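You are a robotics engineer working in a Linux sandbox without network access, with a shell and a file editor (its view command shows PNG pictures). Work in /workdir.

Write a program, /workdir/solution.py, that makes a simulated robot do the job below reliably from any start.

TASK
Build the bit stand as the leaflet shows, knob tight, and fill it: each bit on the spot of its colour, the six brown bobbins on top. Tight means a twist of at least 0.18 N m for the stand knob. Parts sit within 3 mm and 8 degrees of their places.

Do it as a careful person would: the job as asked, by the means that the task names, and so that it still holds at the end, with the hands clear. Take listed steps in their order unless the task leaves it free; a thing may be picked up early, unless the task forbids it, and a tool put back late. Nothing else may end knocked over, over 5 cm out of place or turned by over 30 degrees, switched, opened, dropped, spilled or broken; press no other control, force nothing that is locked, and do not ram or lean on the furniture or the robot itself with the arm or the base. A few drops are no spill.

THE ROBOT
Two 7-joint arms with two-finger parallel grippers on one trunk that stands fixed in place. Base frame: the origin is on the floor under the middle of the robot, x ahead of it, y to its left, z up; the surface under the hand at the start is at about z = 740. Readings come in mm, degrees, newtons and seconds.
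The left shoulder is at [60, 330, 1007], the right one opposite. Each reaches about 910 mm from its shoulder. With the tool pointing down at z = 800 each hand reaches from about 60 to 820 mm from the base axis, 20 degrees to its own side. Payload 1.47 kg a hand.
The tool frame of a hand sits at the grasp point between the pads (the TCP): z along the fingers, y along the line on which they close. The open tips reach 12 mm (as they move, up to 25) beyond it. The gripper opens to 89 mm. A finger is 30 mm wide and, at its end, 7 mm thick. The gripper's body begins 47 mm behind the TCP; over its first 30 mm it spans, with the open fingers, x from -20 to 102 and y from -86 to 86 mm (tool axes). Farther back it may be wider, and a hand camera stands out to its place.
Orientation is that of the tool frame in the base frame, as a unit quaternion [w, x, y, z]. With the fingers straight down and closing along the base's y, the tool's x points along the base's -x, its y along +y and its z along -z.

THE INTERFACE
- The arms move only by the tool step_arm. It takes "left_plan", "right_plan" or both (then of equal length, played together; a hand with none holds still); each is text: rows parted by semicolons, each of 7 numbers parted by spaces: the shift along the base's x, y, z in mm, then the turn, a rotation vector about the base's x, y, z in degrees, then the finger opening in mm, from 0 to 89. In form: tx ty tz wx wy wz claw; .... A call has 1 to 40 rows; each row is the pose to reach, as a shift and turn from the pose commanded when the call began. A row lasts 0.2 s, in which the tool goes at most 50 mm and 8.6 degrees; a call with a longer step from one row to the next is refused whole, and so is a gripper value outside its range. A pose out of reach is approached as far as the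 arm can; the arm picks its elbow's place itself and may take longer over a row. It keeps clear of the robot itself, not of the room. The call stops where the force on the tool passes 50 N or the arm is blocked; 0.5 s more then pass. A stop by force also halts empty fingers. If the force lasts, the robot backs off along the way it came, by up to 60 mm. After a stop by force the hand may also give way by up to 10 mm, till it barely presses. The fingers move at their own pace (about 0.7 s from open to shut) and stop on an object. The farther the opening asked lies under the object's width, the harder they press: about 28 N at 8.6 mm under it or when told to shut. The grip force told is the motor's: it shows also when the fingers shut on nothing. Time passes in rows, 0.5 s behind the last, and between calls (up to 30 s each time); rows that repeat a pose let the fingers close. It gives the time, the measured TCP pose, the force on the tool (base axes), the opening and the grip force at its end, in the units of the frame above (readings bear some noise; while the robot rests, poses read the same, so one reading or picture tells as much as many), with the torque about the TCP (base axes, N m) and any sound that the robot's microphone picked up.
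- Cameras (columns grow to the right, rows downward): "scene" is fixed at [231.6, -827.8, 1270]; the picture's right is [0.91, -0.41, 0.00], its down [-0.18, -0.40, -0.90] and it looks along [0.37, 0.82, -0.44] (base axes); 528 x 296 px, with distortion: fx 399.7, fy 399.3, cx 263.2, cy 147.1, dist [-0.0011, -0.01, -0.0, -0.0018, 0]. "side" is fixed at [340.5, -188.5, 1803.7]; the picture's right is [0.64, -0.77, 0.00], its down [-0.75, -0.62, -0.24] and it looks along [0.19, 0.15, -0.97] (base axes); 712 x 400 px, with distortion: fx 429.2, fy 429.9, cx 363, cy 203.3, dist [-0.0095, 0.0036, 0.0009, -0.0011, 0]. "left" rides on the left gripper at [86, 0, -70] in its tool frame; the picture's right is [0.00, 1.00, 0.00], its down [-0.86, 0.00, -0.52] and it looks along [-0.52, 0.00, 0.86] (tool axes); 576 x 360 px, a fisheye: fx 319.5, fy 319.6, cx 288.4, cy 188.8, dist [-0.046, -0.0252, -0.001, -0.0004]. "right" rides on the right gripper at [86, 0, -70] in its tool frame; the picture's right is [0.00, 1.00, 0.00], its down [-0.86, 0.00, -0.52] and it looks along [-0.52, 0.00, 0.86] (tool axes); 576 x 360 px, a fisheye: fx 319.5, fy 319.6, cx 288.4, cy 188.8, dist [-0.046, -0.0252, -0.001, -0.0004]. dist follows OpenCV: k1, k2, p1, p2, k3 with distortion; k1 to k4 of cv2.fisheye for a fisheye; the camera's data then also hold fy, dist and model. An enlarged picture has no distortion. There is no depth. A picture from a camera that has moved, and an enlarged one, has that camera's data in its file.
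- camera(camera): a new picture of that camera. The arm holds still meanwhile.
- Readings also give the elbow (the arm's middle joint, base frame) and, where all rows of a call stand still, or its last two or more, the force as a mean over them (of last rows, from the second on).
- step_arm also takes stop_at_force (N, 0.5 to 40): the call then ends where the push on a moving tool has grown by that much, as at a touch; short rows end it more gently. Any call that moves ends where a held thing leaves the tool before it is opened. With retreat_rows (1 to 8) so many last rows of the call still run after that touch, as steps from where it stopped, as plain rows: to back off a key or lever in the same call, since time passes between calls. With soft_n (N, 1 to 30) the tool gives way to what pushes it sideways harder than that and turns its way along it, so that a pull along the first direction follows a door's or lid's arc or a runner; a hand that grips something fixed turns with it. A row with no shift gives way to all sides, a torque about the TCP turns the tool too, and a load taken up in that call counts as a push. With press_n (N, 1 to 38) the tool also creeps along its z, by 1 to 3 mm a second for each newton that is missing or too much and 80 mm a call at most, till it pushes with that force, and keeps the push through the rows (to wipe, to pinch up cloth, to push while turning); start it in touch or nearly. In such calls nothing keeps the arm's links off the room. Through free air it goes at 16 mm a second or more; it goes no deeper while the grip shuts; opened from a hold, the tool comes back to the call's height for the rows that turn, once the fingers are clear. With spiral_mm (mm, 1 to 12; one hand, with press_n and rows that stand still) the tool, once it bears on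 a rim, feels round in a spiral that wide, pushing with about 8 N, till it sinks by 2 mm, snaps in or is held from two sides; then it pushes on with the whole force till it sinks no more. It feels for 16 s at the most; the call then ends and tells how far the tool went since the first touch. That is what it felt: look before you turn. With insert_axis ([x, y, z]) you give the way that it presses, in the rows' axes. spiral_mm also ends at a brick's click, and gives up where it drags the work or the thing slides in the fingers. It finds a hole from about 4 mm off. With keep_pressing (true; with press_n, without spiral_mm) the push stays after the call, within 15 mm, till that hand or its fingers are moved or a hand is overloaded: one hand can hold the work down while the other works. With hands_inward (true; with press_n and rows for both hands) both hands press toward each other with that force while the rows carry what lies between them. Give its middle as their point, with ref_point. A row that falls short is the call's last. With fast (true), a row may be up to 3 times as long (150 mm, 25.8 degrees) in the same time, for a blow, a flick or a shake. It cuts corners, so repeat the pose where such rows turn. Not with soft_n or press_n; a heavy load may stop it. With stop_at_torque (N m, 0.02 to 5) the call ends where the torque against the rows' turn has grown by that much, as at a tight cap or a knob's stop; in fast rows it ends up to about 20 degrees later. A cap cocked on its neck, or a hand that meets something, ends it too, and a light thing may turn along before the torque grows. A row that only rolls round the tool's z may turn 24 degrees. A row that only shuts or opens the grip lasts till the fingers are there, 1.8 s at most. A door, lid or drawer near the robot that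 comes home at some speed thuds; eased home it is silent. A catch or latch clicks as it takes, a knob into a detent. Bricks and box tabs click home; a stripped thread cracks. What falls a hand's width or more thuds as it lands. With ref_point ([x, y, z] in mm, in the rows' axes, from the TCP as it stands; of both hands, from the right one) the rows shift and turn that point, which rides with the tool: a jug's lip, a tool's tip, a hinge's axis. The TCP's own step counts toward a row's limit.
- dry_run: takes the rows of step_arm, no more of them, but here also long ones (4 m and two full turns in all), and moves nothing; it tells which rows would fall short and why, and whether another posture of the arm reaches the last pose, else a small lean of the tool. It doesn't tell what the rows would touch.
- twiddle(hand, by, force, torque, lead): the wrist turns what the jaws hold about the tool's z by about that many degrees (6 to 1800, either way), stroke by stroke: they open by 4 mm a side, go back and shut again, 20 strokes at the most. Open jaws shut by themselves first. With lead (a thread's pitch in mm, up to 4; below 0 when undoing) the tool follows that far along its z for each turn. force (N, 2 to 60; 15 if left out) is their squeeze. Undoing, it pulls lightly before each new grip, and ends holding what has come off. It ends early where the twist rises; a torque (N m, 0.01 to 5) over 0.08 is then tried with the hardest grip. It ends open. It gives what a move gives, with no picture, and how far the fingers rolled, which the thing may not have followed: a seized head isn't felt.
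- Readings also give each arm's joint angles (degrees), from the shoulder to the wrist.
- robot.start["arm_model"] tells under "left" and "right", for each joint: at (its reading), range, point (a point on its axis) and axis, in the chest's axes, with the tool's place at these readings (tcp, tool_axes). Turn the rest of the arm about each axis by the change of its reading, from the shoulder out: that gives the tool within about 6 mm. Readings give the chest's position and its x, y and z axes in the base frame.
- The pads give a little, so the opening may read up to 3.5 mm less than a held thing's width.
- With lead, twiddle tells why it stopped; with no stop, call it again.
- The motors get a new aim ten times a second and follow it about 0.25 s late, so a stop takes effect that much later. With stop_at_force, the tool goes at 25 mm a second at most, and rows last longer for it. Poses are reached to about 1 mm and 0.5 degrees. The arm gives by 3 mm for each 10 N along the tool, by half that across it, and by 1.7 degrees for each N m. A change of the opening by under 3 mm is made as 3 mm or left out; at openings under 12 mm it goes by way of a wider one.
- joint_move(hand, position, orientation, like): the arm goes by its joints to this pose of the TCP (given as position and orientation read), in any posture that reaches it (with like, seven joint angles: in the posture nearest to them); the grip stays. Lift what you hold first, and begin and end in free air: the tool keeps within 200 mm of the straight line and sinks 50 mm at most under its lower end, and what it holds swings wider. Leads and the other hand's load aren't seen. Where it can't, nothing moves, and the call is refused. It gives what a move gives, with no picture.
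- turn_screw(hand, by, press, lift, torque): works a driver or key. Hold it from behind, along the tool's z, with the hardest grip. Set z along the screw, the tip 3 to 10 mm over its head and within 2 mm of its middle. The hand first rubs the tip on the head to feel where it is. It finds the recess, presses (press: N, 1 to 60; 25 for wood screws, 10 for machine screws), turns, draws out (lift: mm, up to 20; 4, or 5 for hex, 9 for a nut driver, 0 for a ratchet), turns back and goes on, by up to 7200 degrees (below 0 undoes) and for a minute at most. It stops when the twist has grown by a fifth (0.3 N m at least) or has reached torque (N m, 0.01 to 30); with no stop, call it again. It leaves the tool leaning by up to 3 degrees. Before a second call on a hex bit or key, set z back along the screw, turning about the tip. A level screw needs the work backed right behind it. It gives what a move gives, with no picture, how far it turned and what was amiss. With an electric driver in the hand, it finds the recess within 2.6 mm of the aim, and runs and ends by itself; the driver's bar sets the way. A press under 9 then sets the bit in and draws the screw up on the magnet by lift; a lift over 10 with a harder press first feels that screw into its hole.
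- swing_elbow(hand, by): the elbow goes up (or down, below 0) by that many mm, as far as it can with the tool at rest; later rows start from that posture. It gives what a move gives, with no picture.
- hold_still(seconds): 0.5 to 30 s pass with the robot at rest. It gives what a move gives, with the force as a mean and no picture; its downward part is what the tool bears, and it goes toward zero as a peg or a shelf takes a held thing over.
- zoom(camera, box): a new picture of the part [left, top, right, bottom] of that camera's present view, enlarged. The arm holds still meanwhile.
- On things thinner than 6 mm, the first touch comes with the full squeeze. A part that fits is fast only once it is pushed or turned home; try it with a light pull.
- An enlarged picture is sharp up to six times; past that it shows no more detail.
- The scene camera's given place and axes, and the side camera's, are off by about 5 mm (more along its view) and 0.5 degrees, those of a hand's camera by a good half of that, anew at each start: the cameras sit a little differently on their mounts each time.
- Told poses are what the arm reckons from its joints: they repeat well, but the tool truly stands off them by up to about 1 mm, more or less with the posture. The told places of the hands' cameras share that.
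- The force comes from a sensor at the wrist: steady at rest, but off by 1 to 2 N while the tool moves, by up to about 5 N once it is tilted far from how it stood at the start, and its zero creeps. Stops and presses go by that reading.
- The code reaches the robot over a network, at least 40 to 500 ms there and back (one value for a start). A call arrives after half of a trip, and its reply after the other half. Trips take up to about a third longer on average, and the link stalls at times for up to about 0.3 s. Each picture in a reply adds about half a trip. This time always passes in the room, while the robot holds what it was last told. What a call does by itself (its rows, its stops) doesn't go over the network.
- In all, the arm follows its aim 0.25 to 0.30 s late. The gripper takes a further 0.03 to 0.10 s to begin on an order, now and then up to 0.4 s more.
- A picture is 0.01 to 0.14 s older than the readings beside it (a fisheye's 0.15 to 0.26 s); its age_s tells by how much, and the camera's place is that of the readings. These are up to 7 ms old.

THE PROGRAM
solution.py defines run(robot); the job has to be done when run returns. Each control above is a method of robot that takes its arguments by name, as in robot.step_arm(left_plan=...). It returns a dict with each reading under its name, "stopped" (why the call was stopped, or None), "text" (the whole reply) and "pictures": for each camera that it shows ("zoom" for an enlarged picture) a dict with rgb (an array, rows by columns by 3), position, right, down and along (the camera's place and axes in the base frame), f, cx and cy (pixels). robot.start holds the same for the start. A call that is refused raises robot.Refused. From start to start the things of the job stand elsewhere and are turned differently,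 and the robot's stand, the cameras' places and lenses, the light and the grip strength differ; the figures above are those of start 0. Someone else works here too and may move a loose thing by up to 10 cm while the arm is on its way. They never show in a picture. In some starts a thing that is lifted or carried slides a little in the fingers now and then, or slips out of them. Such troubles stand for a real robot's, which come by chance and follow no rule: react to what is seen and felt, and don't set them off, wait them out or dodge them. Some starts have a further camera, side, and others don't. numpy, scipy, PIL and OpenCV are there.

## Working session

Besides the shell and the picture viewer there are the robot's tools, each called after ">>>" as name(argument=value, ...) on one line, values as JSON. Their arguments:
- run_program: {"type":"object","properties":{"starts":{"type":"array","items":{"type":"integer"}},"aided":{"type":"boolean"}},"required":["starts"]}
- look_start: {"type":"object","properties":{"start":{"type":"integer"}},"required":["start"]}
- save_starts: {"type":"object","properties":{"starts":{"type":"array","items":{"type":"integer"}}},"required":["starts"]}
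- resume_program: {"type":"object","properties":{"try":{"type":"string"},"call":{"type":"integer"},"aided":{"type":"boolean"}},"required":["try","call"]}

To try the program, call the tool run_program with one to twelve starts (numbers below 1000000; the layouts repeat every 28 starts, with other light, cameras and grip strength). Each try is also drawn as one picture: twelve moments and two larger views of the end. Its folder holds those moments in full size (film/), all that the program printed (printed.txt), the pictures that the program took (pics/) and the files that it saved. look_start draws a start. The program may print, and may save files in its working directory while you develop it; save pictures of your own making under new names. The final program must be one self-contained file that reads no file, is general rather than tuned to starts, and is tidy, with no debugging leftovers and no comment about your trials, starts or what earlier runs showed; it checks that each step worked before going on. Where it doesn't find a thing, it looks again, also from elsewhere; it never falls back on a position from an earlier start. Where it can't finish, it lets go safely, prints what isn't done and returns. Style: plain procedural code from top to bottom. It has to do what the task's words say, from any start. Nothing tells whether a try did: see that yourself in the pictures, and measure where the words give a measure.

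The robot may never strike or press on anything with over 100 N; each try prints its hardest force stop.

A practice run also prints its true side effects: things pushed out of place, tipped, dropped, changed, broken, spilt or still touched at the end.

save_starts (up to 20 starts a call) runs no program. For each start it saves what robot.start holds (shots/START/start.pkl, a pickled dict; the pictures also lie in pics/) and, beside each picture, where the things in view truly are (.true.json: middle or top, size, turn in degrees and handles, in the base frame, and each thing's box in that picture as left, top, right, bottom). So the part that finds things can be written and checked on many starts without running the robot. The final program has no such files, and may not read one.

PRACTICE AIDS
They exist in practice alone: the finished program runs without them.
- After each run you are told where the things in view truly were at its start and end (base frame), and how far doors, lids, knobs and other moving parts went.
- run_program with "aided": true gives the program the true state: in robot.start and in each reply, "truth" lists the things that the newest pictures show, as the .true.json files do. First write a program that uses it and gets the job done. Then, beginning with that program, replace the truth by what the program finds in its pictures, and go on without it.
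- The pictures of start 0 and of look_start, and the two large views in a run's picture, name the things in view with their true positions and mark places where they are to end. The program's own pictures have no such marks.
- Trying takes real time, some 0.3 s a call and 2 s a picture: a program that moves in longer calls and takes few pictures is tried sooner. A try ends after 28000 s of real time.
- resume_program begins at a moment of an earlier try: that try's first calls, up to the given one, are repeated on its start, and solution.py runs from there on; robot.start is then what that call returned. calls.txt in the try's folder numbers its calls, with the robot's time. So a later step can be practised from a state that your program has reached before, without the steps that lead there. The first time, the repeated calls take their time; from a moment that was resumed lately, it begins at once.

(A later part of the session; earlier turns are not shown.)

```bash
cd /workdir; cat src/a_head.py src/b_arm.py
```

```text
"""Builds the bit stand and fills it. Lengths are in mm, angles in degrees, poses are (position, rotation matrix)."""
from types import SimpleNamespace as Record

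import cv2
import numpy as np
from scipy.optimize import least_squares
from scipy.spatial.transform import Rotation

cv2.setNumThreads(1)

HANDS = ("left", "right")
UP = np.array([0.0, 0.0, 1.0])
TABLE = 740.0
CRUISE = 975.0  # height of the TCP for long moves
WRIST = 247.0  # its distance from the middle of the wrist

rig = Record()  # the robot, its latest readings and its calibration
world = Record()  # what is known about the things on the table


class Setback(Exception):
    """A step did not work out; its caller looks again and repeats it."""


class Surprise(Setback):
    """The stand, or something else in the hand's way, is not where it was thought to be."""


TROUBLES = (Setback, ValueError, LookupError, cv2.error)  # the last three: a picture or a plan held nothing to reckon with


# ---------------------------------------------------------------- geometry

def length(v):
    return np.linalg.norm(v, axis=-1)


def unit(v):
    v = np.asarray(v, float)
    return v / np.maximum(length(v), 1e-9)[..., None]


def turn(vector):
    return Rotation.from_rotvec(np.array(vector, float), degrees=True).as_matrix()


def turn_between(old, new):
    return Rotation.from_matrix(new @ np.swapaxes(old, -1, -2)).as_rotvec(degrees=True)


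def spin(angle):
    return turn(np.multiply.outer(angle, UP))


def heading(angle):
    return spin(angle)[..., 0]


def azimuth(v):
    return np.degrees(np.arctan2(v[..., 1], v[..., 0]))


def wrap(angle, period=360.0):
    return (angle + period / 2) % period - period / 2


def flat(v):
    return np.asarray(v, float) * [1, 1, 0]


def at_height(point, z):
    return flat(point) + z * UP


def frame(z, x=(1, 0.12, 0.05)):
    """The rotation with this z axis whose x axis is nearest to x."""
    z = unit(z)
    x = unit(x - z * np.sum(z * x, -1, keepdims=True))
    return np.stack([x, np.cross(z, x), z], -1)


def ring(radius, z, centre=(0, 0), count=32):
    return radius * heading(np.arange(count) * 360 / count) + [centre[0], centre[1], z]


def solid(profile, centre=(0, 0), count=32):
    """Points on a convex turned body; the profile lists (height, radius)."""
    return np.vstack([ring(radius, z, centre, count) for z, radius in profile])


def changed(record, **fields):
    return Record(**{**vars(record), **fields})


def placed(thing, points):
    """Points of a thing's own frame in the frame that its pose is given in."""
    return points @ thing.R.T + thing.p


def within(p, R, thing):
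    """The thing with its pose given in the frame (p, R)."""
    return changed(thing, p=(thing.p - p) @ R, R=R.T @ thing.R)


def out_of(p, R, thing):
    return changed(thing, p=p + R @ thing.p, R=R @ thing.R)


def grid(*axes):
    return np.stack(np.meshgrid(*axes, indexing="ij"), -1)


# ---------------------------------------------------------------- arms

def connect(robot):
    start = robot.start
    rig.robot, rig.readings, rig.grip, rig.busy = robot, dict(start), None, None
    rig.claw = {hand: min(start[hand + "_grip_width"], 89) for hand in HANDS}
    rig.lens = {hand: start["pictures"].get(hand) or robot.camera(camera=hand)["pictures"][hand] for hand in HANDS}
    rig.offset = {hand: np.zeros(6) for hand in HANDS}
    rig.wood = {hand: np.array([0.14, -0.25]) for hand in HANDS}
    rig.arm = {}
    chest, chest_axes = np.array(start["chest position"]), np.array(start["chest axes"])
    for hand in HANDS:
        model = start["arm_model"][hand]
        rig.arm[hand] = Record(
            at=np.array(model["at"]), range=np.array(model["range"]), points=chest + model["point"] @ chest_axes,
            axes=unit(model["axis"] @ chest_axes), tcp=chest + model["tcp"] @ chest_axes,
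            tool=(model["tool_axes"] @ chest_axes).T)


def shoulder(hand):
    return rig.arm[hand].points[0]


def side_of(hand):
    return 1 if hand == "left" else -1


def other(hand):
    return "left" if hand == "right" else "right"


def pose(hand):
    w, x, y, z = rig.readings[hand + "_orientation"]
    return np.array(rig.readings[hand + "_position"], float), Rotation.from_quat([x, y, z, w]).as_matrix()


def opening(hand):
    return rig.readings[hand + "_grip_width"]


def load(hand):
    return -rig.readings[hand + "_ft_force"][2]


def forward(hand, joints):
    """For rows of joint angles: the tool's poses, and a point and an axis for every joint."""
    arm = rig.arm[hand]
    turns = turn(((joints - arm.at)[..., None] * arm.axes).reshape(-1, 3)).reshape(-1, 7, 3, 3)
    R, shift = np.tile(np.eye(3), (len(joints), 1, 1)), 0
    points, axes = [], []
    for i in range(7):
        points.append(R @ arm.points[i] + shift)
        axes.append(R @ arm.axes[i])
        R = R @ turns[:, i]
        shift = points[i] - R @ arm.points[i]
    return R @ arm.tcp + shift, R @ arm.tool, np.stack(points, 1), np.stack(axes, 1)


def postures(hand, p, R):
    """Elbow-up joint angles for rows of tool poses, and how many degrees each leaves to spare (below 0: out of reach)."""
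    arm = rig.arm[hand]
    p, R = np.reshape(p, (-1, 3)), np.reshape(R, (-1, 3, 3))
    joints = np.tile([0.0, 15, 0, 100, 0, 55, 0], (len(p), 1))
    joints[:, 0] = arm.axes[0, 2] * azimuth(p - WRIST * R[:, :, 2] - shoulder(hand))
    stiffness = np.array([0, 0, 0.3, 0, 0.1, 0])
    for i in range(32):
        tcp, tool, points, axes = forward(hand, joints)
        miss = np.hstack([(p - tcp) / 300, np.cross(tool[:, :, 2], R[:, :, 2])])
        tilts = np.cross(tool[:, None, :, 2], np.cross(axes, tool[:, None, :, 2]))
        J = np.concatenate([np.cross(axes, tcp[:, None] - points) / 300, tilts], 2)[:, :6]
        JJ = J @ J.transpose(0, 2, 1)
        pull = -np.radians(joints[:, :6]) * stiffness * (i < 24)
        wish = J @ miss[..., None] + 1e-3 * pull[..., None]
        change = np.degrees(np.linalg.solve(JJ + 1e-3 * np.eye(6), wish)[..., 0])
        joints[:, :6] += change * np.minimum(1, 20 / (np.abs(change).max(1, keepdims=True) + 1e-9))
    tcp, tool, points, axes = forward(hand, joints)
    joints[:, 6] = np.sum(turn_between(tool, R) * axes[:, 6], 1)
    spare = np.minimum(joints - arm.range[:, 0], arm.range[:, 1] - joints).min(1)
    elbow = (points[:, 3] - shoulder(hand)) * [1, side_of(hand), 1]
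    behind = np.where(elbow[:, 0] < 30, 32 - elbow[:, 1], 99)  # the elbow stays off what is behind and beside the shoulder
    across = np.minimum(length(flat(points[:, 5] - shoulder(other(hand)))) - 300, side_of(hand) * points[:, 5, 1] + 260) / 3
    spare = np.min([spare, joints[:, 3] - 27, behind, across], 0)
    missed = (length(p - tcp) > 1) | (np.sum(tool[:, :, 2] * R[:, :, 2], 1) < 0.9999)
    return joints, np.where(missed, -99, spare)


def command(name, **arguments):
    try:
        reply = getattr(rig.robot, name)(**arguments)
    except rig.robot.Refused as refusal:
        raise Setback(f"{name} was refused: {refusal}")
    rig.readings.update(reply)
    return reply


def play(hand, rows, **options):
    """Plays rows of (shift, turn) at the present opening; tells why the call stopped, if it did."""
    plan = "; ".join(" ".join(f"{v:.3f}" for v in [*row, rig.claw[hand]]) for row in rows)
    stopped = command("step_arm", **{hand + "_plan": plan}, **options)["stopped"]
    if stopped and "left the tool" in stopped:
        raise Setback("the part slipped out of the fingers")
    return stopped


def bump(hand):
    """Notes the pose in which the hand met something, so that it comes from another side next time."""
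    world.bumps.append(pose(hand))
    raise Surprise(f"the {hand} hand met something on its way")


def arrive(hand, p, stopped):
    if stopped:
        bump(hand)
    if length(pose(hand)[0] - p) > 6:
        raise Surprise(f"the {hand} hand did not get where it was sent")


def rows_to(hand, p, R=None, stride=40.0):
    p0, R0 = pose(hand)
    whole = np.r_[p - p0, np.zeros(3) if R is None else turn_between(R0, R)]
    count = int(np.clip(np.ceil(max(length(whole[:3]) / stride, length(whole[3:]) / 8)), 1, 40))
    return np.outer(np.arange(1, count + 1) / count, whole)


def glide(hand, p, R=None, **options):
    """Moves the tool along a straight line; goes on once if it falls short, as it does after a push."""
    stopped = play(hand, rows_to(hand, p, R), **options)
    if not stopped and length(pose(hand)[0] - p) > 2.5:
        stopped = play(hand, rows_to(hand, p, R), **options)
    arrive(hand, p, stopped)


def nudge(hand, shift, **options):
    glide(hand, pose(hand)[0] + shift, **options)


def feel_down(hand, depth, force=3, stride=None, up=UP, **options):
    """Lowers the tool till it touches; tells how far it went."""
    before = pose(hand)[0]
    play(hand, rows_to(hand, before - depth * up, stride=stride or max(2, depth / 12)), stop_at_force=force, **options)
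    return (before - pose(hand)[0]) @ up


def set_claw(hand, width):
    rig.claw[hand] = float(np.clip(width, 0, 89))
    play(hand, np.zeros((3, 6)))


def swing(hand, goal, p=None, R=None, splits=3):
    """Goes to a posture by the joints. Where the tool would sag or stray on the way, goes by a raised halfway posture."""
    path = np.linspace(rig.readings[hand + "_joint angles"], goal, 11)
    tcps, tools = forward(hand, path)[:2]
    strays = tcps - np.linspace(tcps[0], tcps[-1], 11)
    if splits == 0 or (strays[:, 2].min() > -30 and length(strays).max() < 150):
        x, y, z, w = Rotation.from_matrix(tools[-1] if R is None else R).as_quat().tolist()
        position = (tcps[-1] if p is None else p).tolist()
        try:
            reply = command("joint_move", hand=hand, position=position, orientation=[w, x, y, z], like=goal.tolist())
        except Setback:
            if splits == 0:
                raise
        else:
            if reply["stopped"]:
                raise Setback(f"the {hand} arm was stopped on its way: {reply['stopped']}")
            return
    halfways = path[5] + np.outer(np.arange(-20, 21), [0, 0.6, 0, 0.8, 0, 0, 0])
    swing(hand, halfways[np.abs(forward(hand, halfways)[0][:, 2] - tcps[[0, -1], 2].mean() - 15).argmin()], splits=splits - 1)
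    swing(hand, goal, p, R, splits - 1)


def joint_move(hand, p, R):
    joints, spare = postures(hand, p, R)
    if spare[0] < 3:
        raise Setback(f"a pose is out of the {hand} arm's reach")
    swing(hand, joints[0], p, R)


def above(hand, p, R, share=1.0):
    """The point at this share of the way up to cruising height; that way bends inward where the arm would be stretched."""
    lift = np.maximum(CRUISE - p[..., 2:], 0) * UP
    reach = p + lift - WRIST * R[..., 2] - shoulder(hand)
    return p + share * lift - share ** 2 * np.clip(length(reach) - 700, 0, 0.4 * length(lift))[..., None] * unit(flat(reach))


def climb(hand, p, R, shares, **options):
    """Follows the way up from a pose, or down to it."""
    points = np.array([above(hand, p, R, share) for share in shares])
    arrive(hand, points[-1], play(hand, np.c_[points - pose(hand)[0], 0 * points], **options))


def rise(hand):
    if pose(hand)[0][2] < CRUISE - 15:
        climb(hand, *pose(hand), np.linspace(0, 1, 7)[1:])


def park(hand):
    """Takes the hand to its side of the table, from where its camera overlooks the stand."""
    p, inward = np.array([450, 495 * side_of(hand), 1015]), unit([0.3, -side_of(hand), 0])
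    if length(pose(hand)[0] - p) > 20:
        rise(hand)
        joint_move(hand, p, frame(0.5 * inward - UP, -inward))


def travel(hand, p, R):
    """Goes up, over and carefully down to a pose, with the other arm out of the way unless it is at work."""
    if rig.busy != other(hand):
        park(other(hand))
    rise(hand)
    joint_move(hand, above(hand, p, R), R)
    if p[2] < CRUISE - 1:
        climb(hand, p, R, np.linspace(1, 0, 7)[1:], stop_at_force=5)
```

```bash
cd /workdir; cat src/g_plan.py
```

```text
# ---------------------------------------------------------------- what the hand must keep clear of

FINGER_BOXES = np.array([  # from and to along the tool's x, y (outward from the pad) and z
    [-16, 16, 0, 7, -15.5, 25], [-8, 8, 7, 14, -15.5, 17], [-15, 15, 2, 18, -47, -15],
    [-8, 8, 2, 31, -47, -18], [-9, 9, 2, 52, -60, -34]])
BODY_BOXES = np.array([
    [-26, 26, 0, 54, -80, -45], [-41, 41, 0, 58, -290, -78], [-56, -30, 0, 16, -120, -77],
    [73, 118, 0, 18, -106, -58], [38, 93, 0, 18, -125, -85]])
FINGER_GAP = 2.5  # on each side of a part while the hand is open
STAND_OFF = 130.0  # from which the hand comes in to hold the base
SIGHTING = 42.0  # height of a bit's tip over its socket when that is first sighted


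def skin(profile, centre=(0, 0), spacing=4.0):
    """Points all over the flank of a turned body."""
    heights, radii = np.transpose(profile)
    levels = np.linspace(heights[0], heights[-1], int(np.ptp(heights) / spacing) + 2)
    radii = np.interp(levels, heights, radii)
    return np.vstack([ring(radius, z, centre, int(2 * np.pi * radius / spacing) + 2) for z, radius in zip(levels, radii)])


def posts_skin(feet):
    return np.vstack([skin([(foot[2] + 6, 4.9), (foot[2] + SOCKET_HEIGHT, 4.9)], foot, 6.5) for foot in feet])


def slab_rim(size, spacing):
    points = grid(*(np.linspace(-side / 2, side / 2, int(side / spacing)) for side in size), [0]).reshape(-1, 3)
    return points[(np.abs(points[:, :2]) >= np.array(size) / 2).any(1)]


SKINS = {kind: [skin(profile) for profile in profiles] for kind, profiles in PROFILES.items()}
SKINS["tier"][0] = np.vstack([ring(45, -46, count=50), ring(45, -35, count=70), posts_skin(TIER_SOCKETS - 46 * UP)]
                             + [ring(radius, -35, count=radius) for radius in range(15, 42, 6)])
BASE_SKIN = np.vstack([ring(BASE_RADIUS, -1, count=140), posts_skin(BASE_SOCKETS), skin([(0, 4), (ROD_HEIGHT, 4)])])
LEAFLET_SKIN = grid(np.r_[0:40:8, 40:298:16], np.linspace(-210, 210, 43), [3]).reshape(-1, 3)


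def obstacles(without=None):
    """Points on everything near the table. Beyond the mat's ends there may be clutter, except right around the part left out."""
    clutter = placed(world.mat, grid(np.arange(-260, 200, 18), np.r_[-560:-400:18, 416:580:18], [20, 42]).reshape(-1, 3))
    points = [clutter if without is None else clutter[length(flat(clutter - without.p)) > 60]]
    points += [placed(world.base, BASE_SKIN), placed(world.mat, slab_rim(MAT_SIZE, 8))]
    points += [placed(rack, np.vstack([slab_rim(rack.size, 5), posts_skin(rack.posts)])) for rack in world.racks]
    points += [snag + ring(20, 0) for snag in world.snags]
    points += [placed(part, np.vstack(SKINS[part.kind])) for part in fitted() + loose_parts() if part is not without]
    if world.leaflet:
        points.append(placed(world.leaflet, LEAFLET_SKIN))
    return np.vstack(points)


def hand_boxes(width):
    """The hand as boxes on one side of its middle, with the fingers anywhere from open to shut on this width."""
    fingers = FINGER_BOXES + np.array([0, 0, width / 2, width / 2 + FINGER_GAP, 0, 0])
    return np.vstack([fingers, BODY_BOXES]).reshape(-1, 3, 2)


def ground_gap(p, R, width):
    """For rows of tool poses, how far the hand stays above the ground."""
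    boxes = hand_boxes(width)
    tips = [(side * (12 + 4 * np.sin(a)), y, 21 + 4 * np.cos(a))
            for side in (-1, 1) for y in boxes[0, 1] for a in (0, 0.52, 1.05, 1.57)]
    points = np.vstack([tips] + [grid(*box).reshape(-1, 3) for box in boxes[1:]])
    points = np.vstack([points, points * [1, -1, 1]])
    points = p[:, None] + points @ R.transpose(0, 2, 1)
    gaps = points[..., 2] - world.base.p[2]
    low = gaps < 5
    gaps[low] = points[low, 2] - ground(points[low])
    return gaps.min(1)


def way_up(R):
    """The way up in the plane of the pads, along which an open hand comes to a part and leaves."""
    return unit(UP - R[..., 1] * R[..., 2:, 1])


def air_merit(p, R, width, points):
    """For rows of tool poses, 0 to 3 by how far the hand keeps from these points on its way down; minus infinity if too near."""
    gaps, upward = np.full(len(p), 6.0), np.einsum("nij,ni->nj", R, way_up(R)) if width else R[:, 2]
    for box in hand_boxes(width):
        corners = p[:, None] + grid(box[0], [-box[1, 1], box[1, 1]], box[2]).reshape(-1, 3) @ R.transpose(0, 2, 1)
        near = points[(points > corners.min((0, 1)) - [20, 20, 6]).all(1) & (points < corners.max((0, 1)) + [20, 20, 40]).all(1)]
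        rows = np.flatnonzero(gaps > 0)
        local = ((near - p[rows, None]) @ R[rows]).astype(np.float32)
        for lift in (0, 11, 22, 35):
            x, y, z = np.moveaxis(local - lift * upward[rows, None].astype(np.float32), 2, 0)
            squares = sum(np.maximum(np.abs(v - np.float32(ends.mean())) - np.float32(np.ptp(ends) / 2), 0) ** 2
                          for v, ends in zip((x, np.abs(y), z), box))
            gaps[rows] = np.minimum(gaps[rows], np.sqrt(squares.min(1, initial=36)))
    repeats = sum((length(flat(p - there)) < 40) * np.maximum(R[:, :, 2] @ tool[:, 2] - 0.8, 0) for there, tool in world.bumps)
    return np.where(gaps > 0.6, 3 * np.sqrt(gaps / 6) - 20 * repeats, -np.inf)


def reach_merit(hand, p, R):
    """For rows of tool poses, 0 to 2 by how freely the arm gets there from cruising height; minus infinity where it cannot."""
    if len(p) == 0:
        return np.zeros(0)
    joints, spare = postures(hand, np.vstack([p, above(hand, p, R)]), np.vstack([R, R]))
    spare = spare.reshape(2, -1).min(0)
    smooth = np.abs(joints[:len(p)] - joints[len(p):]).max(1) < 75
    bent = np.minimum(np.abs(joints[:len(p), 5]), 15) / 15  # a straight wrist makes small moves unsteady
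    return np.where((spare > 8) & smooth, np.minimum(spare, 25) / 25 + bent, -np.inf)


def pose_merit(hand, p, R, width, points, fall):
    """For rows of tool poses, how well the open hand fits there, if need be this much higher; and its positions then."""
    lift = np.maximum(1 - ground_gap(p, R, width), 0)
    p = p + np.outer(lift, UP)
    merit = np.where((R[:, 2, 2] < -0.35) & (lift <= fall), 0, -np.inf)
    rows = np.flatnonzero(merit == 0)
    merit[rows] = reach_merit(hand, p[rows], R[rows])
    for rows in np.array_split(np.flatnonzero(merit >= 0), np.sum(merit >= 0) // 60 + 1):
        if len(rows):
            merit[rows] += air_merit(p[rows], R[rows], width, points)
    return merit - lift / 3, p


# ---------------------------------------------------------------- choosing grips and places
# A grip is the pose of a part in the tool's frame. At a lean of 0 the tool points down the part's axis;
# at a lean above 0 the part's lower end points to the camera's side.

FITTING_LEANS = {"spacer": (25, 30, 35), "tier": (0, 10, 20), "knob": (0,)} | {colour: (20, 25, 30, 35) for colour in HEADS}
CARRYING_LEANS = np.arange(-165, 181, 15)
PAD_SPOTS = grid([-13, -11, -9, -6, 0, 6, 9, 11, 13], [0], [22, 21, 20, 18.5, 17, 14]).reshape(-1, 3)
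FITTING_SPOTS = {"spacer": PAD_SPOTS[PAD_SPOTS[:, 0] < -5],  # the rod must pass behind the hand
                 "knob": PAD_SPOTS[PAD_SPOTS[:, 0] == 0]}  # the wrist must turn about its axis
SHANK_SPOTS = PAD_SPOTS[(np.abs(PAD_SPOTS).sum(1) < 32) & (PAD_SPOTS[:, 2] < 22)]  # a thin shank slips off the pads' corners
SHANK_STATIONS = (-12, -19, -27)
ROLLS = np.r_[0:360:15, -7.5, 7.5, -22.5, 22.5, 172.5, 187.5, 157.5, 202.5]


def grip_of(kind, lean, spot=(-11, 0, 18.5), station=0.0):
    """The grip in which the pads' spot bears on the part this far above its waist."""
    R = turn([0, 180 + lean, 0])
    width = 2 * SHANK if station else girth(kind)
    return Record(kind=kind, p=spot - station * R[:, 2], R=R, lean=lean, station=station, width=width)


def tool_poses(p, R, grip):
    """The tool poses that hold the gripped part at rows of poses."""
    R = R @ grip.R.T
    return p - R @ grip.p, R


def grasps(hand, part, leans, stations=(0.0,), spots=PAD_SPOTS):
    """The ways to pick the part up, as (merit, grip, tool position, tool rotation); the best one for each lean and station."""
    ends = (1, -1) if part.kind == "spacer" else (1,)
    rolls = np.vstack([frame(end * part.R[:, 2], [1e-3, 2e-4, -1]) @ spin(ROLLS) for end in ends])
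    others, found = obstacles(without=part), []
    for station in stations:
        own = SKINS[part.kind][1 if station else 0] if station or part.kind == "tier" else np.empty((0, 3))
        points = np.vstack([others, placed(part, own)])
        grips = [grip_of(part.kind, lean, 17 * UP, station) for lean in leans]
        R, touch = np.vstack([rolls @ grip.R.T for grip in grips]), part.p + station * part.R[:, 2]
        reach = np.where((R[:, 2, 2] < -0.4) & (np.abs(R[:, 2, 1]) < 0.55), 0, -np.inf)
        reach[reach == 0] = reach_merit(hand, touch - R[reach == 0] @ (17 * UP), R[reach == 0])
        for lean in leans:
            rows = np.flatnonzero((np.repeat(leans, len(rolls)) == lean) & (reach >= 0))
            i, k = grid(rows, range(len(spots))).reshape(-1, 2).astype(int).T
            p = touch - np.einsum("nij,nj->ni", R[i], spots[k])
            overlap = np.minimum(np.array([15, 23.5]) - np.abs(spots[k][:, ::2]), 9)
            merit = reach[i] - np.sum(6 / overlap, 1) - 2 * np.abs(R[i, 2, 1]) - 1.5 * (station != 0)
            merit += world.chance.normal(0, world.doubt, len(i))
            rows = np.flatnonzero(ground_gap(p, R[i], grips[0].width) > 0.6)
            if len(rows):
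                merit = merit[rows] + air_merit(p[rows], R[i[rows]], grips[0].width, points)
                best = rows[merit.argmax()]
                if merit.max() > -np.inf:
                    found.append((merit.max(), grip_of(part.kind, lean, spots[k[best]], station), p[best], R[i[best]]))
    return found


def best_fitting(hand, job, grip, without=None):
    """The best way to hold the gripped part in its place on the stand, as (merit, tool position, tool rotation)."""
    seat = seat_of(job)
    angles = np.arange(0, 360, 5)
    p, R = tool_poses(seat.p, seat.R @ spin(angles), grip)
    points = obstacles(without)
    merit, p = pose_merit(hand, p, R, grip.width, points, 10)
    lift = ROD_HEIGHT - SEATS[job.kind] + 20 if job.kind in SEATS else SOCKET_HEIGHT + SIGHTING
    merit -= 5 * (postures(hand, p + lift * UP, R)[1] < 3)
    if job.kind == "tier":
        merit += 2 * (angles % 60 == 0)
    if job.kind in HEADS:
        mouth = mouth_of(seat)
        high = points[points[:, 2] > mouth[2] + 5] - mouth
        sight = unit(p + R @ CAMERA_AT - mouth)
        misses = np.sqrt(np.maximum(length(high) ** 2 - np.maximum(sight @ high.T, 0) ** 2, 0)).min(1, initial=8)
        merit += 3 * (misses / 8 - 1) - 6 * (misses < 4)  # the socket is to be in sight,
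        merit += 3 * np.minimum(np.abs(R[:, 1, 1]) - 0.7, 0)  # and the bit from the side as well
    return merit.max(), p[merit.argmax()], R[merit.argmax()]


def free_spots(part):
    """Some roomy spots on and before the mat, the best first, with their merits; those near the part count for more."""
    points = obstacles(without=part)
    spots = placed(world.mat, grid(np.arange(-235, 126, 30), np.arange(-270, 271, 30), [0]).reshape(-1, 3))
    room = np.array([length(flat(points - spot)).min() for spot in spots]) - (part.kind == "tier") * 30
    free = (room > 42) & (ground(spots) < world.mat.p[2] + 1)
    spots, merit = spots[free], np.minimum(room[free], 60) / 30 - length(flat(spots[free] - part.p)) / 300
    chosen = []
    for i in np.argsort(-merit):
        if len(chosen) < 8 and all(length(spots[i] - spots[k]) > 70 for k in chosen):
            chosen.append(i)
    if not chosen:
        raise Setback("there is no free place to put a part down")
    return spots[chosen], merit[chosen]


def resting_places(part, hands):
    """Free places and poses in which the part is easy to pick up anew with one of these hands, as rows of (merit, p, R)."""
    points, (spots, merit) = obstacles(without=part), free_spots(part)
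    angles = np.arange(0, 360, 20)
    attitudes = [(frame(heading(angles), UP), 30, 0)] * (part.kind != "tier")
    attitudes += [(spin(angles), FITTING_LEANS[part.kind][0], 3)] * (part.kind in SEATS)
    places = []
    for R, lean, bonus in attitudes:
        i, k = grid(range(len(spots)), range(len(R))).reshape(-1, 2).astype(int).T
        p = at_height(spots[i], (ground(spots[i]) + depth_below(part.kind, R[k, :, 2]))[:, None])
        grip = grip_of(part.kind, lean)
        tools = tool_poses(p, R[k] @ spin(180), grip)
        ease = np.max([pose_merit(hand, *tools, grip.width, points, 2)[0] for hand in hands], 0)
        if bonus:
            ease = np.repeat(ease.reshape(-1, len(R)).max(1), len(R))
        total = merit[i] + ease + bonus
        best = [n for n in np.argsort(-total)[:40] if total[n] > -np.inf]
        places += [(total[n], p[n], R[k[n]] @ spin(roll)) for n in best for roll in (0, 180)]
    if not places:
        raise Setback("there is no free place to put a part down")
    return tuple(map(np.array, zip(*places)))


def best_resting(hand, places, grip, without=None):
    """The best way to put the gripped part down, as (merit, tool position, tool rotation)."""
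    grip = changed(grip, R=frame(grip.R[:, 2], np.cross([0, 1, 0], grip.R[:, 2])))
    p, R = tool_poses(places[1], places[2], grip)
    merit, p = pose_merit(hand, p, R, grip.width, obstacles(without), 15)
    merit += places[0]
    return merit.max(), p[merit.argmax()], R[merit.argmax()]


def best_of(choices):
    """Of choices that begin with their merit, the rest of the best feasible one, or None."""
    best = max(choices, key=lambda choice: choice[0], default=[-np.inf])
    return best[1:] if best[0] > -np.inf else None


def plan_fitting(part, job):
    """The hands that can fit the part, and the best grasp that serves for that as it lies, if any."""
    hands, choices = set(), []
    for hand in HANDS:
        grips = [grip_of(part.kind, lean, (-9 * (lean > 0), 0, 17)) for lean in FITTING_LEANS[part.kind]]
        merits = {grip.lean: best_fitting(hand, job, grip, part)[0] for grip in grips}
        leans = [lean for lean, merit in merits.items() if merit > -np.inf]
        if leans:
            hands.add((max(merits.values()), hand))
            choices += [(merit + best_fitting(hand, job, grip, part)[0], hand, grip, p, R)
                        for merit, grip, p, R in grasps(hand, part, leans, spots=FITTING_SPOTS.get(part.kind, PAD_SPOTS))]
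    if not hands:
        raise Setback(f"no hand can reach the place of the {job.name}")
    return [hand for merit, hand in hands if merit > max(hands)[0] - 1.5], best_of(choices)


def carrying_grasps(part, by_shank):
    """The grasps that will do to move the part, as (merit, hand, grip, tool position, tool rotation), the best first."""
    where = (SHANK_STATIONS, SHANK_SPOTS) if by_shank else ()
    choices = [(merit, hand, *rest) for hand in HANDS for merit, *rest in grasps(hand, part, CARRYING_LEANS, *where)]
    return sorted(choices, key=lambda choice: -choice[0])


def plan_shifting(part, places):
    """The best grasp for putting the part down in one of these places, if any; by a bit's shank if its head is hemmed in."""
    rated = []
    for by_shank in range(1 + (part.kind in HEADS)):
        choices = carrying_grasps(part, by_shank)
        for merit, hand, grip, p, R in choices[:20]:
            ease = best_resting(hand, places, grip, part)[0]
            if ease > -np.inf:
                rated.append((merit + ease, hand, grip, p, R))
            if len(rated) >= 8 and part.kind in HEADS:
                break
        if rated and choices and choices[0][0] > -1:
            break
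    return best_of(rated)


def shut_hand_at(points, R):
    """For rows of tool rotations, the tool positions that put the lowest place of the shut fingers on these points."""
    tips = np.vstack([points for points, _ in finger_shape(0)]) @ R.transpose(0, 2, 1)
    lowest = tips[..., 2:] < tips[..., 2:].min(1, keepdims=True) + 0.5
    return points - np.sum(tips * lowest, 1) / lowest.sum(1)


def plan_steadying(hand):
    """The tool pose from which the shut fingers can press on the base's rim, clear of the hand that turns the knob."""
    angle, lean, roll = grid(np.arange(18, 360, 36), [45, 53, 60], [0, 90, 180, 270]).reshape(-1, 3).T
    outward = heading(angle) @ world.base.R.T
    R = frame(-outward * np.tan(np.radians(lean))[:, None] - UP, UP) @ spin(roll)
    p = shut_hand_at(world.base.p + (BASE_RADIUS - 8) * outward + 6 * UP, R)
    swept = pose(other(hand))[0] + skin([(-35, 45), (15, 50), (20, 85), (40, 85), (45, 130), (130, 130), (300, 90)], spacing=12)
    merit = pose_merit(hand, p, R, 0, np.vstack([obstacles(), swept]), 0)[0] + reach_merit(hand, p - STAND_OFF * R[:, :, 2], R)
    merit += 5 * outward @ unit([-0.3, side_of(hand), 0])
    if merit.max() == -np.inf:
        raise Setback("the base cannot be held")
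    return p[merit.argmax()], R[merit.argmax()]


def ways_out(part, others):
    """The best few pushes that take a part's head past these points to a less crowded place, as (merit, direction, distance)."""
    floor = part.p[2] - depth_below(part.kind, part.R[:, 2])
    near = others[(others[:, 2] > floor + 3) & (others[:, 2] < floor + 40)]
    steps, found = np.arange(0, 440, 6), []
    for way in heading(azimuth(world.mat.R[:, 0]) + np.arange(0, 360, 15)):
        path = part.p + np.outer(steps, way)
        gaps = length(near[:, :2] - path[:, None, :2]) - girth(part.kind) / 2
        passable = np.cumprod((gaps.min(1) > min(gaps[0].min(), 1) - 3.5) & (ground(path) <= max(floor + 3, ground(part.p))))
        crowding = 0.01 + np.sum(np.maximum(1 - gaps / 20, 0) ** 2, 1)
        relief = passable * (1 - crowding / crowding[0])
        merit = np.where(relief > 0.35, 8 * relief - steps / 50, -np.inf)
        if merit.max() > -np.inf:
            found.append((merit.max() + world.chance.normal(0, world.doubt), way, min(steps[merit.argmax()], 90)))
    return sorted(found, key=lambda push: -push[0])[:8]


def plan_shove(part):
    """A stroke of the shut fingers that frees a hemmed-in part, as (hand, start, rotation, stroke)."""
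    others, own, head = obstacles(without=part), placed(part, np.vstack(SKINS[part.kind])), placed(part, SKINS[part.kind][-1])
    low, high = head[:, 2].min() + 2.5, head[:, 2].max() - 2.5
    lean, sideways, roll, aside = grid([-15, 0, 20], [-40, -25, 0, 25, 40], [0, 90, 180, 270], [-5, 0, 5]).reshape(-1, 4).T
    choices = []
    for gain, way, distance in ways_out(part, others):
        axes = np.array([way, np.cross(UP, way)])
        R = frame(np.tan(np.radians([lean, sideways])).T @ axes - UP, way) @ spin(roll)
        behind = part.p + np.c_[((head - part.p) @ way).min() - 4 - np.where(roll % 180, 12, 18), aside] @ axes
        p, stroke = shut_hand_at(at_height(behind, low), R), (distance + 8) * way
        for hand in HANDS:
            merit, raised = pose_merit(hand, p, R, 0, np.vstack([others, own]), high - low)
            for share in np.linspace(0, 1, 2 + distance // 30)[1:]:
                rows = np.flatnonzero(merit > -np.inf)
                if len(rows):
                    on_the_way = pose_merit(hand, raised[rows] + share * stroke, R[rows], 0, others, 0.5)[0]
                    merit[rows] = np.minimum(merit[rows], on_the_way)
            merit -= 3 * (raised - p)[:, 2] / (high - low) + np.abs(aside) / 5 + (roll % 180 == 0)
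            choices.append((merit.max() + gain, hand, raised[merit.argmax()], R[merit.argmax()], stroke))
    return best_of(choices)
```

```bash
cd /workdir; cat src/h_act.py
```

```text
# ---------------------------------------------------------------- picking up and putting down

HOVER = 32.0  # height above a grasp from which the part is measured once more
KNOB_TORQUE = 0.26  # N m
AIMS = (-0.6, -0.6, -0.6, -2.0, 0.8, -1.3, 0.1)  # beyond a socket's middle, along the line of sight, for one push after another


def aligned(R, axis, wanted):
    """The rotation R, turned by the least amount that brings the axis onto the wanted one."""
    return Rotation.align_vectors([wanted], [axis])[0].as_matrix() @ R


def angle_between(one, another):
    return np.degrees(np.arccos(np.clip(one @ another, -1, 1)))


def look_at(hand, part):
    middle = part.p - 16 * part.R[:, 2] * (part.kind not in ("spacer", "knob"))
    return look(hand, middle, 130 if part.kind == "tier" else 72)


def ready(hand, width):
    rise(hand)
    set_claw(hand, width)


def hover_over(part, hand, grip, p, R):
    """Brings the open hand over a grasp and measures the part from there."""
    ready(hand, grip.width + 2 * FINGER_GAP)
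    travel(hand, p + HOVER * way_up(R), R)
    if (R @ grip.R)[:, 2] @ part.R[:, 2] < 0:
        part = changed(part, R=part.R @ turn([180, 0, 0]))
    view = look_at(hand, part)

    def measured(guess, shifts, tilt):
        return refit([view], guess, np.vstack([freedom(shifts), tilting(guess, tilt)]))
    near, far = measured(part, (2.5, 2.5, 0), 2.5), measured(part, (3, 3, 1.5), 10)
    settle(far)
    seen = measured(far, (2, 2, 0), 2) if far.score > near.score + 0.08 else measured(near, (1, 1, 0), 1)
    if seen.score < 0.4 or length(seen.p - part.p) > 10:
        raise Setback(f"the {part.kind} part is not where it was")
    return seen


def take_hold(part, hand, grip):
    """From just above the part: lowers the hand around it and grips it."""
    R = pose(hand)[1]
    R = aligned(R, R @ grip.R[:, 2], part.R[:, 2])
    p = part.p - R @ grip.p
    glide(hand, p + HOVER * way_up(R), R)
    feel_down(hand, (pose(hand)[0] - p) @ way_up(R), up=way_up(R))
    held = within(*pose(hand), part)
    if not on_pads(held.p + grip.station * held.R[:, 2]) or pose(hand)[0][2] > p[2] + 5:
        bump(hand)
    held.p[1] = -grip.station * held.R[1, 2]
    set_claw(hand, 0)
    rig.grip = changed(grip, hand=hand, p=held.p, R=held.R)


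def on_pads(point):
    return abs(point[0]) < 15.5 and point[2] < 24


def comes_away(hand, idle):
    """Lifts the held part a little. If the stand hangs on it, by the load over the idle one, sets that down again."""
    nudge(hand, 8 * UP)
    free = load(hand) < idle + 1.5
    if not free:
        feel_down(hand, 12, force=9, stride=1)
    return free


def pick(part, hand, grip):
    idle = load(hand)
    take_hold(part, hand, grip)
    if on_stand(part) and not comes_away(hand, idle):
        release()
        raise Surprise(f"the {part.kind} part is stuck in the stand")
    nudge(hand, 50 * way_up(pose(hand)[1]))
    check_grip()


def held_part(view=None):
    return out_of(*((view.tcp, view.tool) if view else pose(rig.grip.hand)), rig.grip)


def lower_end(part):
    return part.p - WAIST[part.kind] * part.R[:, 2]


def mouth_of(seat):
    return lower_end(seat) + (SOCKET_HEIGHT - SOCKET_FLOOR) * UP


def held_tip():
    return lower_end(held_part())


def still_held():
    return opening(rig.grip.hand) > rig.grip.width - 7


def side_view():
    """The parked hand's view of the held part, lined up by the holding fingers, and the finger that stands before the part."""
    hand = rig.grip.hand
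    p, R = pose(hand)
    view = look(open_wide(other(hand)), p + 20 * R[:, 2], 120, wait=0)
    facing = R[:, 1] @ unit(view.eye - p)
    far, near = [points for points, _ in finger_shape(opening(hand))[2:]][::1 if facing > 0 else -1]
    seen, _, score = fit([view], [(far, 1), (near, 2)], p, R, freedom((3, 3, 0), axes=frame(p - view.eye)))
    if abs(facing) > 0.4 and score > 0.35:
        return changed(view, eye=view.eye + p - seen), near @ R.T + p
    return None, None


def check_grip(view=None, side=None, finger=None, screens=()):
    """Makes sure that the part is still in the fingers, and measures how it sits there.
    The hand's own view tells little along its line of sight; for that there is the side view."""
    grip = rig.grip
    if not still_held():
        raise Setback(f"the {grip.kind} part is not in the fingers")
    view = view or look_at(grip.hand, held_part())
    part, shape = held_part(view), None
    if not grip.station and grip.kind in HEADS:
        limit = np.array([99, opening(grip.hand) / 2, 99])  # the pads sink into the head
        shape = [((np.clip(placed(grip, points), -limit, limit) - grip.p) @ grip.R, rank) for points, rank in SHAPES[grip.kind]]
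    tilts = freedom(turns=(3, 1, 3), axes=view.tool)
    seen = refit([view], part, np.vstack([freedom((1.2, 1.2, 0), axes=frame(part.p - view.eye)), tilts]), screens, shape)
    slid = refit([view], part, across_sight(view, part, 3.5, 9, 3), screens, shape)
    if slid.score > seen.score + 0.12:
        seen = slid
    if seen.score < 0.3:
        raise Setback(f"the {grip.kind} part is not to be seen in the fingers")
    if side:
        turned = refit([side], seen, freedom((1.5, 0, 1.5), (0, 6, 0), view.tool), [finger])
        both = refit([view, side], turned, freedom((1, 0.5, 1), (1, 1, 1), view.tool), [finger], shape)
        if turned.score > 0.35 and both.score > seen.score - 0.1:
            seen = both
    held = within(view.tcp, view.tool, seen)
    rig.grip = changed(grip, p=held.p, R=held.R)


def sight_tip(views):
    """Finds the end of the held bit's shank by the edges that two views have in common there, and tilts the grip to suit."""
    grip, ends = rig.grip, np.arange(-3, 3.01, 0.1)

    def clarity(spots, normals):
        marks = []
        for view in views:
            part = held_part(view)
            axes = frame(lower_end(part) - view.eye, -part.R[:, 2])[:, :2].T
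            points = lower_end(part) + (spots + ends[:, None, None] * [1, 0]) @ axes
            jump = length(np.subtract(*(seen_at(view, points + step * normals @ axes) for step in (0.3, -0.3))))
            marks.append(jump / (jump + 0.1))
        return np.sqrt(np.prod(marks, 0))

    def flanks(start, end):
        left, right = (clarity(np.linspace([start, k * SHANK], [end, k * SHANK], 9), np.array([0, k])).mean(1) for k in (-1, 1))
        return np.sqrt(left * right)
    around = heading(np.arange(-60, 61, 20))[:, :2]
    cap = np.exp(np.log(clarity(1.4 * around - [1.15, 0], around) + 0.03).mean(1))
    merit = cap + flanks(-2.6, -1) - 0.6 * flanks(0.6, 2.2) - 0.015 * ends ** 2
    surplus, sight = ends[merit.argmax()], unit(lower_end(grip) - CAMERA_AT)
    if merit.max() > 1.05 and abs(surplus) > 0.35:
        tilt = np.degrees(surplus / WAIST[grip.kind] / max(-sight @ grip.R[:, 2], 0.4))
        rig.grip = changed(grip, R=turn(tilt * unit(np.cross(grip.R[:, 2], sight))) @ grip.R)


def release():
    """Opens the fingers a little; gives the part as it was let go."""
    part = held_part()
    rig.grip, world.last_seen = None, part.p
    set_claw(part.hand, part.width + 2 * FINGER_GAP)
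    return part


def put_down(hands):
    """Lays the held part on a free place, so that one of these hands can pick it up for fitting."""
    hand = rig.grip.hand
    for _ in range(3):
        merit, p, R = best_resting(hand, resting_places(held_part(), hands), rig.grip)
        if merit == -np.inf:
            break
        try:
            travel(hand, p + 15 * UP, R)
            if feel_down(hand, 17, force=2) > 7:
                part = release()
                world.parts.insert(0, Record(kind=part.kind, p=part.p, R=part.R, trust=0.9))
                return rise(hand)
        except Surprise:
            find_stand()
        world.snags.append(p + R @ rig.grip.p)
    raise Setback(f"the {rig.grip.kind} part cannot be put down as it is held")


def shove(part, hand, p, R, stroke):
    ready(hand, 0)
    travel(hand, p, R)
    play(hand, rows_to(hand, p + stroke, stride=4), stop_at_force=4)
    world.last_seen = part.p = part.p + flat(pose(hand)[0] - p) - 6 * unit(stroke)
    nudge(hand, -3 * unit(stroke))
    rise(hand)


def let_go():
    """After a setback: sets down what a hand may still hold, and takes the hands up."""
    rig.busy = None
    if rig.grip and still_held():
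        hand = rig.grip.hand
        try:
            put_down(HANDS)
        except Setback as setback:
            print("setting it down as it is:", setback)
    if rig.grip and still_held():
        try:
            travel(hand, at_height(free_spots(held_part())[0][0], world.table + 130), pose(hand)[1])
        except Setback as setback:
            print("setting it down right here:", setback)
        feel_down(hand, pose(hand)[0][2] - world.table - 15, force=2)
        release()
    if rig.grip:
        world.last_seen, rig.grip = pose(rig.grip.hand)[0], None
    for hand in sorted(HANDS, key=lambda hand: -pose(hand)[0][2]):
        rise(hand)


# ---------------------------------------------------------------- fitting parts to the stand

def upright_at(point, R, tolerance=0.0):
    """The tool pose, near the rotation R, that holds the part upright with its lower end at this point."""
    axis = R @ rig.grip.R[:, 2]
    if angle_between(axis, UP) > tolerance:
        R = aligned(R, axis, UP)
    return point - R @ lower_end(rig.grip), R


def steer(point, **options):
    """Takes the held part's lower end to a point nearby."""
    hand = rig.grip.hand
    p, R = upright_at(point, pose(hand)[1], 1.5)
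    if length(turn_between(pose(hand)[1], R)) > 10:
        raise Surprise(f"the {rig.grip.kind} part has turned in the fingers")
    glide(hand, p, R, **options)


def screens_in(view, but=None):
    parts = [part for part in fitted() if part.kind != but] + ([held_part(view)] if rig.grip else [])
    return [body for part in parts for body in bodies(part)] + [placed(world.base, ROD_SHAPE[0][0])]


def sight_stand(views, on_tier, base):
    """The base's pose from these views of its sockets or of the tier's, near the given pose."""
    mount, shape = base, BASE_SHAPE
    if on_tier:
        mount, shape = out_of(base.p, base.R, job_of("tier")), SHAPES["tier"]
    screens = screens_in(views[-1], "tier" if on_tier else None)
    p, R, score = fit(views, shape, mount.p, mount.R, freedom((2, 2, 0.8), (0, 0, 1.2)), screens)
    if score < 0.35:
        raise Surprise("the stand is not where it was")
    base = out_of(p, R, within(mount.p, mount.R, base))
    base.R = spin(azimuth(base.R[:, 0]))
    world.base = changed(base, p=at_height(base.p, world.base.p[2]))
    return base


def bits_before(view, point):
    """The bodies of the fitted bits that are nearer to the camera than this point."""
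    nearer = [part for part in fitted() if part.kind in HEADS and length(flat(part.p - view.eye)) < length(flat(point - view.eye))]
    return [body for part in nearer for body in bodies(part)]


def sight_mouth(view, mouth):
    """A socket's mouth as the view shows it near the given place, or None if it is hidden."""
    ways = freedom((0.7, 0.7, 0), axes=frame(mouth - view.eye))
    screens = bodies(held_part(view)) + bits_before(view, mouth)
    mouth, _, score = fit([view], socket_shape(-SOCKET_HEIGHT * UP), mouth, np.eye(3), ways, screens, (1, 0.3))
    return mouth if score > 0.45 else None


def sight_socket(job):
    """From high over the socket: brings the held bit's tip just over its mouth; gives that mouth and the line of sight."""
    hand, on_tier = rig.grip.hand, job.kind == "brown"
    first = look(hand, mouth_of(seat_of(job)) + 25 * UP, 150)
    check_grip(first, *side_view())
    base = sight_stand([first], on_tier, world.base)
    steer(placed(base, mouth_of(job)) + 6 * UP, stop_at_force=4)
    view = look(hand, placed(base, mouth_of(job)) + 18 * UP, 80)
    check_grip(view, screens=bits_before(view, held_tip()))
    sight_tip([first, view])
    expected = placed(sight_stand([first, view], on_tier, base), mouth_of(job))
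    mouth = sight_mouth(view, expected)
    mouth = expected if mouth is None else mouth
    return mouth, (mouth - view.eye) / length(flat(mouth - view.eye))


def push_in(mouth):
    """Lowers the bit slowly and yieldingly, so that the socket's funnel can guide it; tells how deep its tip got."""
    sunk = (mouth - held_tip())[2]
    for _ in range(4):
        depth, stride = (9, 0.4) if sunk < 5 else (19, 1.2)
        gain = feel_down(rig.grip.hand, depth - sunk, force=9, stride=stride, soft_n=1.5)
        sunk = (mouth - held_tip())[2]
        if not 0.8 < sunk < SOCKET_HEIGHT - 0.5 or gain < 0.3:
            break
    return sunk


def beside_socket(mouth):
    """Whether the held bit is seen to pass behind the socket's far rim or before its brass wall."""
    view = look(rig.grip.hand, mouth, 50)
    mouth = sight_mouth(view, mouth)
    if mouth is None:
        return False
    middle = project(view, mouth + grid([-2.5, 0, 2.5], [-8, -4, 0, 3]).reshape(-1, 2) @ np.array([view.axes[0], UP]))
    if any(covers(hull(view, body), middle).any() for body in bits_before(view, mouth)):
        return False
    sight = (mouth - view.eye) / length(flat(mouth - view.eye))

    def strips(asides, heights):
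        return seen_at(view, mouth + grid(asides, heights) @ np.array([np.cross(UP, sight), UP]))
    rim = np.arange(-1.5 * sight[2], 0.5 - 4.9 * sight[2], 0.1)
    crossing = length((strips([-0.4, 0, 0.4], rim + 0.25) - strips([-0.4, 0, 0.4], rim - 0.25)).mean(0)).max()
    left, centre, right = tint(view, strips([-2.8, 0, 2.8], np.arange(-8, -3.4, 0.5)))[..., 1].mean(1)
    return min(left, right) < -0.35 and (crossing > 0.45 or centre > min(left, right) + 0.35)


def insert_bit(job, R):
    """Steers the held bit's tip over its socket by sight and pushes it home; gives its seat as it was sighted.
    After a miss, the height at which the tip struck tells how far it is off along the line of sight."""
    hand, amends = rig.grip.hand, 0.0
    travel(hand, *upright_at(mouth_of(seat_of(job)) + SIGHTING * UP, R))
    for aim in AIMS:
        mouth, sight = sight_socket(job)
        if length(flat(mouth - held_tip())) < 2.5:
            for _ in range(2):
                if length(flat(mouth + (aim + amends) * sight - held_tip())) > 0.6:
                    steer(mouth + (aim + amends) * flat(sight) + 4 * UP)
            idle = load(hand)
            sunk = push_in(mouth)
            if (sunk > 5 and not beside_socket(mouth)) or not comes_away(hand, idle):
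                return changed(job, p=mouth - mouth_of(job) + job.p, R=np.eye(3))
            surplus = sunk - SOCKET_HEIGHT * (sunk > 5)
            amends = np.clip(surplus / -sight[2], -2.5, 2.5) * (abs(surplus) < 2.2)
        nudge(hand, (mouth + SIGHTING * UP - held_tip())[2] * UP)
    raise Setback(f"the {job.name} does not go into its socket")


def find_rod(job, R):
    """Sights the top of the rod from two sides, past the held part; gives where it is."""
    hand, top = rig.grip.hand, world.base.p + ROD_HEIGHT * UP
    p, R = upright_at(top + 22 * UP, R)
    stations = p - unit(flat(R[:, 0])) * (55 if job.kind == "tier" else 10) + np.outer([-50, -25, 0, 25, 50], R[:, 1])
    stations = stations[postures(hand, stations, np.array([R] * 5))[1] > 5][:4]
    if len(stations) < 2:
        raise Setback("the rod cannot be sighted from here")
    travel(hand, stations[0], R)
    views = [look(hand, top - 25 * UP, 90)]
    glide(hand, stations[-1], R)
    views.append(look(hand, top - 25 * UP, 90))
    parts = [changed(part, p=part.p - world.base.p) for part in fitted() if part.kind in SEATS]
    shape = ROD_SHAPE + [(body, 4) for part in parts for body in bodies(part)[:2]]
    foot, _, score = fit(views, shape, world.base.p, np.eye(3), freedom((2.5, 2.5, 1)), bodies(held_part(views[-1])))
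    if score < 0.35:
        raise Surprise("the stand is not where it was")
    world.base.p = at_height(foot, world.base.p[2])
    return foot + ROD_HEIGHT * UP


def set_on_rod(job, R):
    """Brings the held part's hole down over the top of the rod; gives where that top is."""
    top = find_rod(job, R)
    steer(top + 15 * UP)
    check_grip()
    steer(top + 6 * UP)
    if length(flat(top - held_tip())) > 0.5:
        steer(top + 5 * UP)
    feel_down(rig.grip.hand, 20)
    return top


def slide_down_rod(job, R):
    hand, top = rig.grip.hand, set_on_rod(job, R)
    if (top - held_tip())[2] < 5:
        play(hand, np.zeros((2, 6)), press_n=8, spiral_mm=5, insert_axis=[0, 0, -1])
    if (top - held_tip())[2] < 5:
        raise Surprise(f"the {job.name} does not go onto the rod")
    seat = changed(job, p=top - ROD_HEIGHT * UP + job.p, R=held_part().R)
    feel_down(hand, (held_part().p - seat.p)[2] + 2, force=6, soft_n=4)
    return seat


def run_down(hand, seat):
    """Turns the knob till it stands its torque without giving any more; tells whether it came to that."""
    rig.grip = None
    for _ in range(7):
        reply = command("twiddle", hand=hand, by=1800, force=15, torque=KNOB_TORQUE, lead=THREAD_PITCH)
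        rig.claw[hand], seat.p = opening(hand), at_height(pose(hand)[0], seat.p[2])
        if "torque" not in (reply["stopped"] or ""):
            knob = opening(hand) > girth("knob") and seen_in_seat([look_at(hand, seat)], seat)
            if not knob:
                raise Surprise("the knob is not on the rod")
            nudge(hand, np.clip((knob.p - pose(hand)[0])[2] + 13, -5, 0) * UP)
        elif abs(reply["fingers rolled"]) < 10:
            return True
    return False


def tighten(job, seat):
    """Screws the gripped knob tight while the other hand holds the base."""
    hand, helper = rig.grip.hand, other(rig.grip.hand)
    p, R = plan_steadying(helper)
    rig.busy = hand
    ready(helper, 0)
    travel(helper, p - STAND_OFF * R[:, 2], R)
    try:
        glide(helper, p, stop_at_force=4)
        feel_down(helper, 10)
        play(helper, np.zeros((4, 6)), press_n=14, insert_axis=[0, 0, -1], keep_pressing=True)
        world.stand_known = False
        job.tight = run_down(hand, seat)
    finally:
        nudge(helper, 6 * UP)
        glide(helper, p - STAND_OFF * R[:, 2])
        park(helper)
        rig.busy = None


def screw_on_knob(job, R):
    seat = changed(job, p=set_on_rod(job, R) - ROD_HEIGHT * UP + job.p, R=np.eye(3))
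    if abs(rig.grip.p[0]) > 1.5:
        knob = release()
        take_hold(knob, knob.hand, grip_of("knob", 0, 17 * UP))
    tighten(job, seat)
    return seat


def seen_in_seat(views, seat, highest=10):
    """The part as the views show it at its seat or up to this much above, or None if it is not there."""
    ways = np.vstack([freedom((0.6, 0.6, 2.5)), freedom(turns=(1.5, 1.5, 5 * (seat.kind == "tier")))])
    screens = [solid([(-1, 4.9), (SOCKET_HEIGHT, 4.9)]) + lower_end(seat)] * (seat.kind in HEADS)
    screens += [body for part in fitted() if part.step > max(seat.step, 1) for body in bodies(part)]
    fits = [refit(views, changed(seat, p=seat.p + lift * UP), ways, screens) for lift in np.arange(0, highest + 1, 5)]
    seen = max(fits, key=lambda part: part.score)
    borne_out = seen.score > 0.53 or (seen.score > 0.44 and (seat.kind == "tier" or mean_credit(views, seen) > 0.38))
    return seen if borne_out and length(flat(seen.p - seat.p)) < 3 and seen.p[2] > seat.p[2] - 6 else None


def lined_up(view):
    """The view, shifted so that it shows the base just where that is known to be."""
    seen, _, score = fit([view], BASE_SHAPE, world.base.p, world.base.R, freedom((1.5, 1.5, 0)), screens_in(view))
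    return changed(view, eye=view.eye + (world.base.p - seen) * (score > 0.45))


def inspect(job):
    """Looks from above whether the job's part is at or above its seat."""
    seat = seat_of(job)
    highest = ROD_HEIGHT - SEATS[job.kind] if job.kind in SEATS else SOCKET_HEIGHT
    return seen_in_seat([lined_up(view) for view in stereo(seat.p, 170)], seat, highest)


def accept(job, seen, seat):
    """Counts the job as done if its part was seen right down in its seat."""
    job.done = bool(seen) and seen.p[2] < seat.p[2] + 2 and (job.kind != "knob" or job.tight)
    if job.done:
        world.last_seen = None
        if job.kind == "tier":
            turn_tier(seen.R)
    return job.done


def leave_in_seat(job, seat, hand):
    """Lets go of the part and looks whether it sits in its place."""
    if rig.grip:
        release()
    nudge(hand, 25 * UP)
    seen = seen_in_seat([look_at(hand, seat)], seat)
    rise(hand)
    if not accept(job, seen, seat):
        raise Surprise(f"the {job.name} is not right in its place")


def press_home(job, part, hand, grip):
    """Grips a part that stands high in its place, or a knob that is not tight, and finishes the work."""
    seat = changed(job, p=at_height(part.p, seat_of(job).p[2]), R=part.R)
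    take_hold(part, hand, grip)
    try:
        if job.kind == "knob":
            tighten(job, seat)
        else:
            feel_down(hand, (part.p - seat.p)[2] + 7, force=min(9 + 3 * job.setbacks, 20), soft_n=3)
    finally:
        if rig.grip:
            release()
    leave_in_seat(job, seat, hand)


def fit_part(job):
    """Puts the held part in its place on the stand."""
    hand = rig.grip.hand
    way = {"spacer": slide_down_rod, "tier": slide_down_rod, "knob": screw_on_knob}.get(job.kind, insert_bit)
    for attempts_left in (2, 1, 0):
        merit, _, R = best_fitting(hand, job, rig.grip)
        if merit == -np.inf:
            raise Setback(f"the {job.name} cannot be fitted as it is held")
        job.tried = True
        try:
            seat = way(job, R)
        except Surprise as surprise:
            if not (attempts_left and rig.grip):
                raise
            print(f"{job.name}: {surprise}")
            find_stand()
        else:
            return leave_in_seat(job, seat, hand)
```

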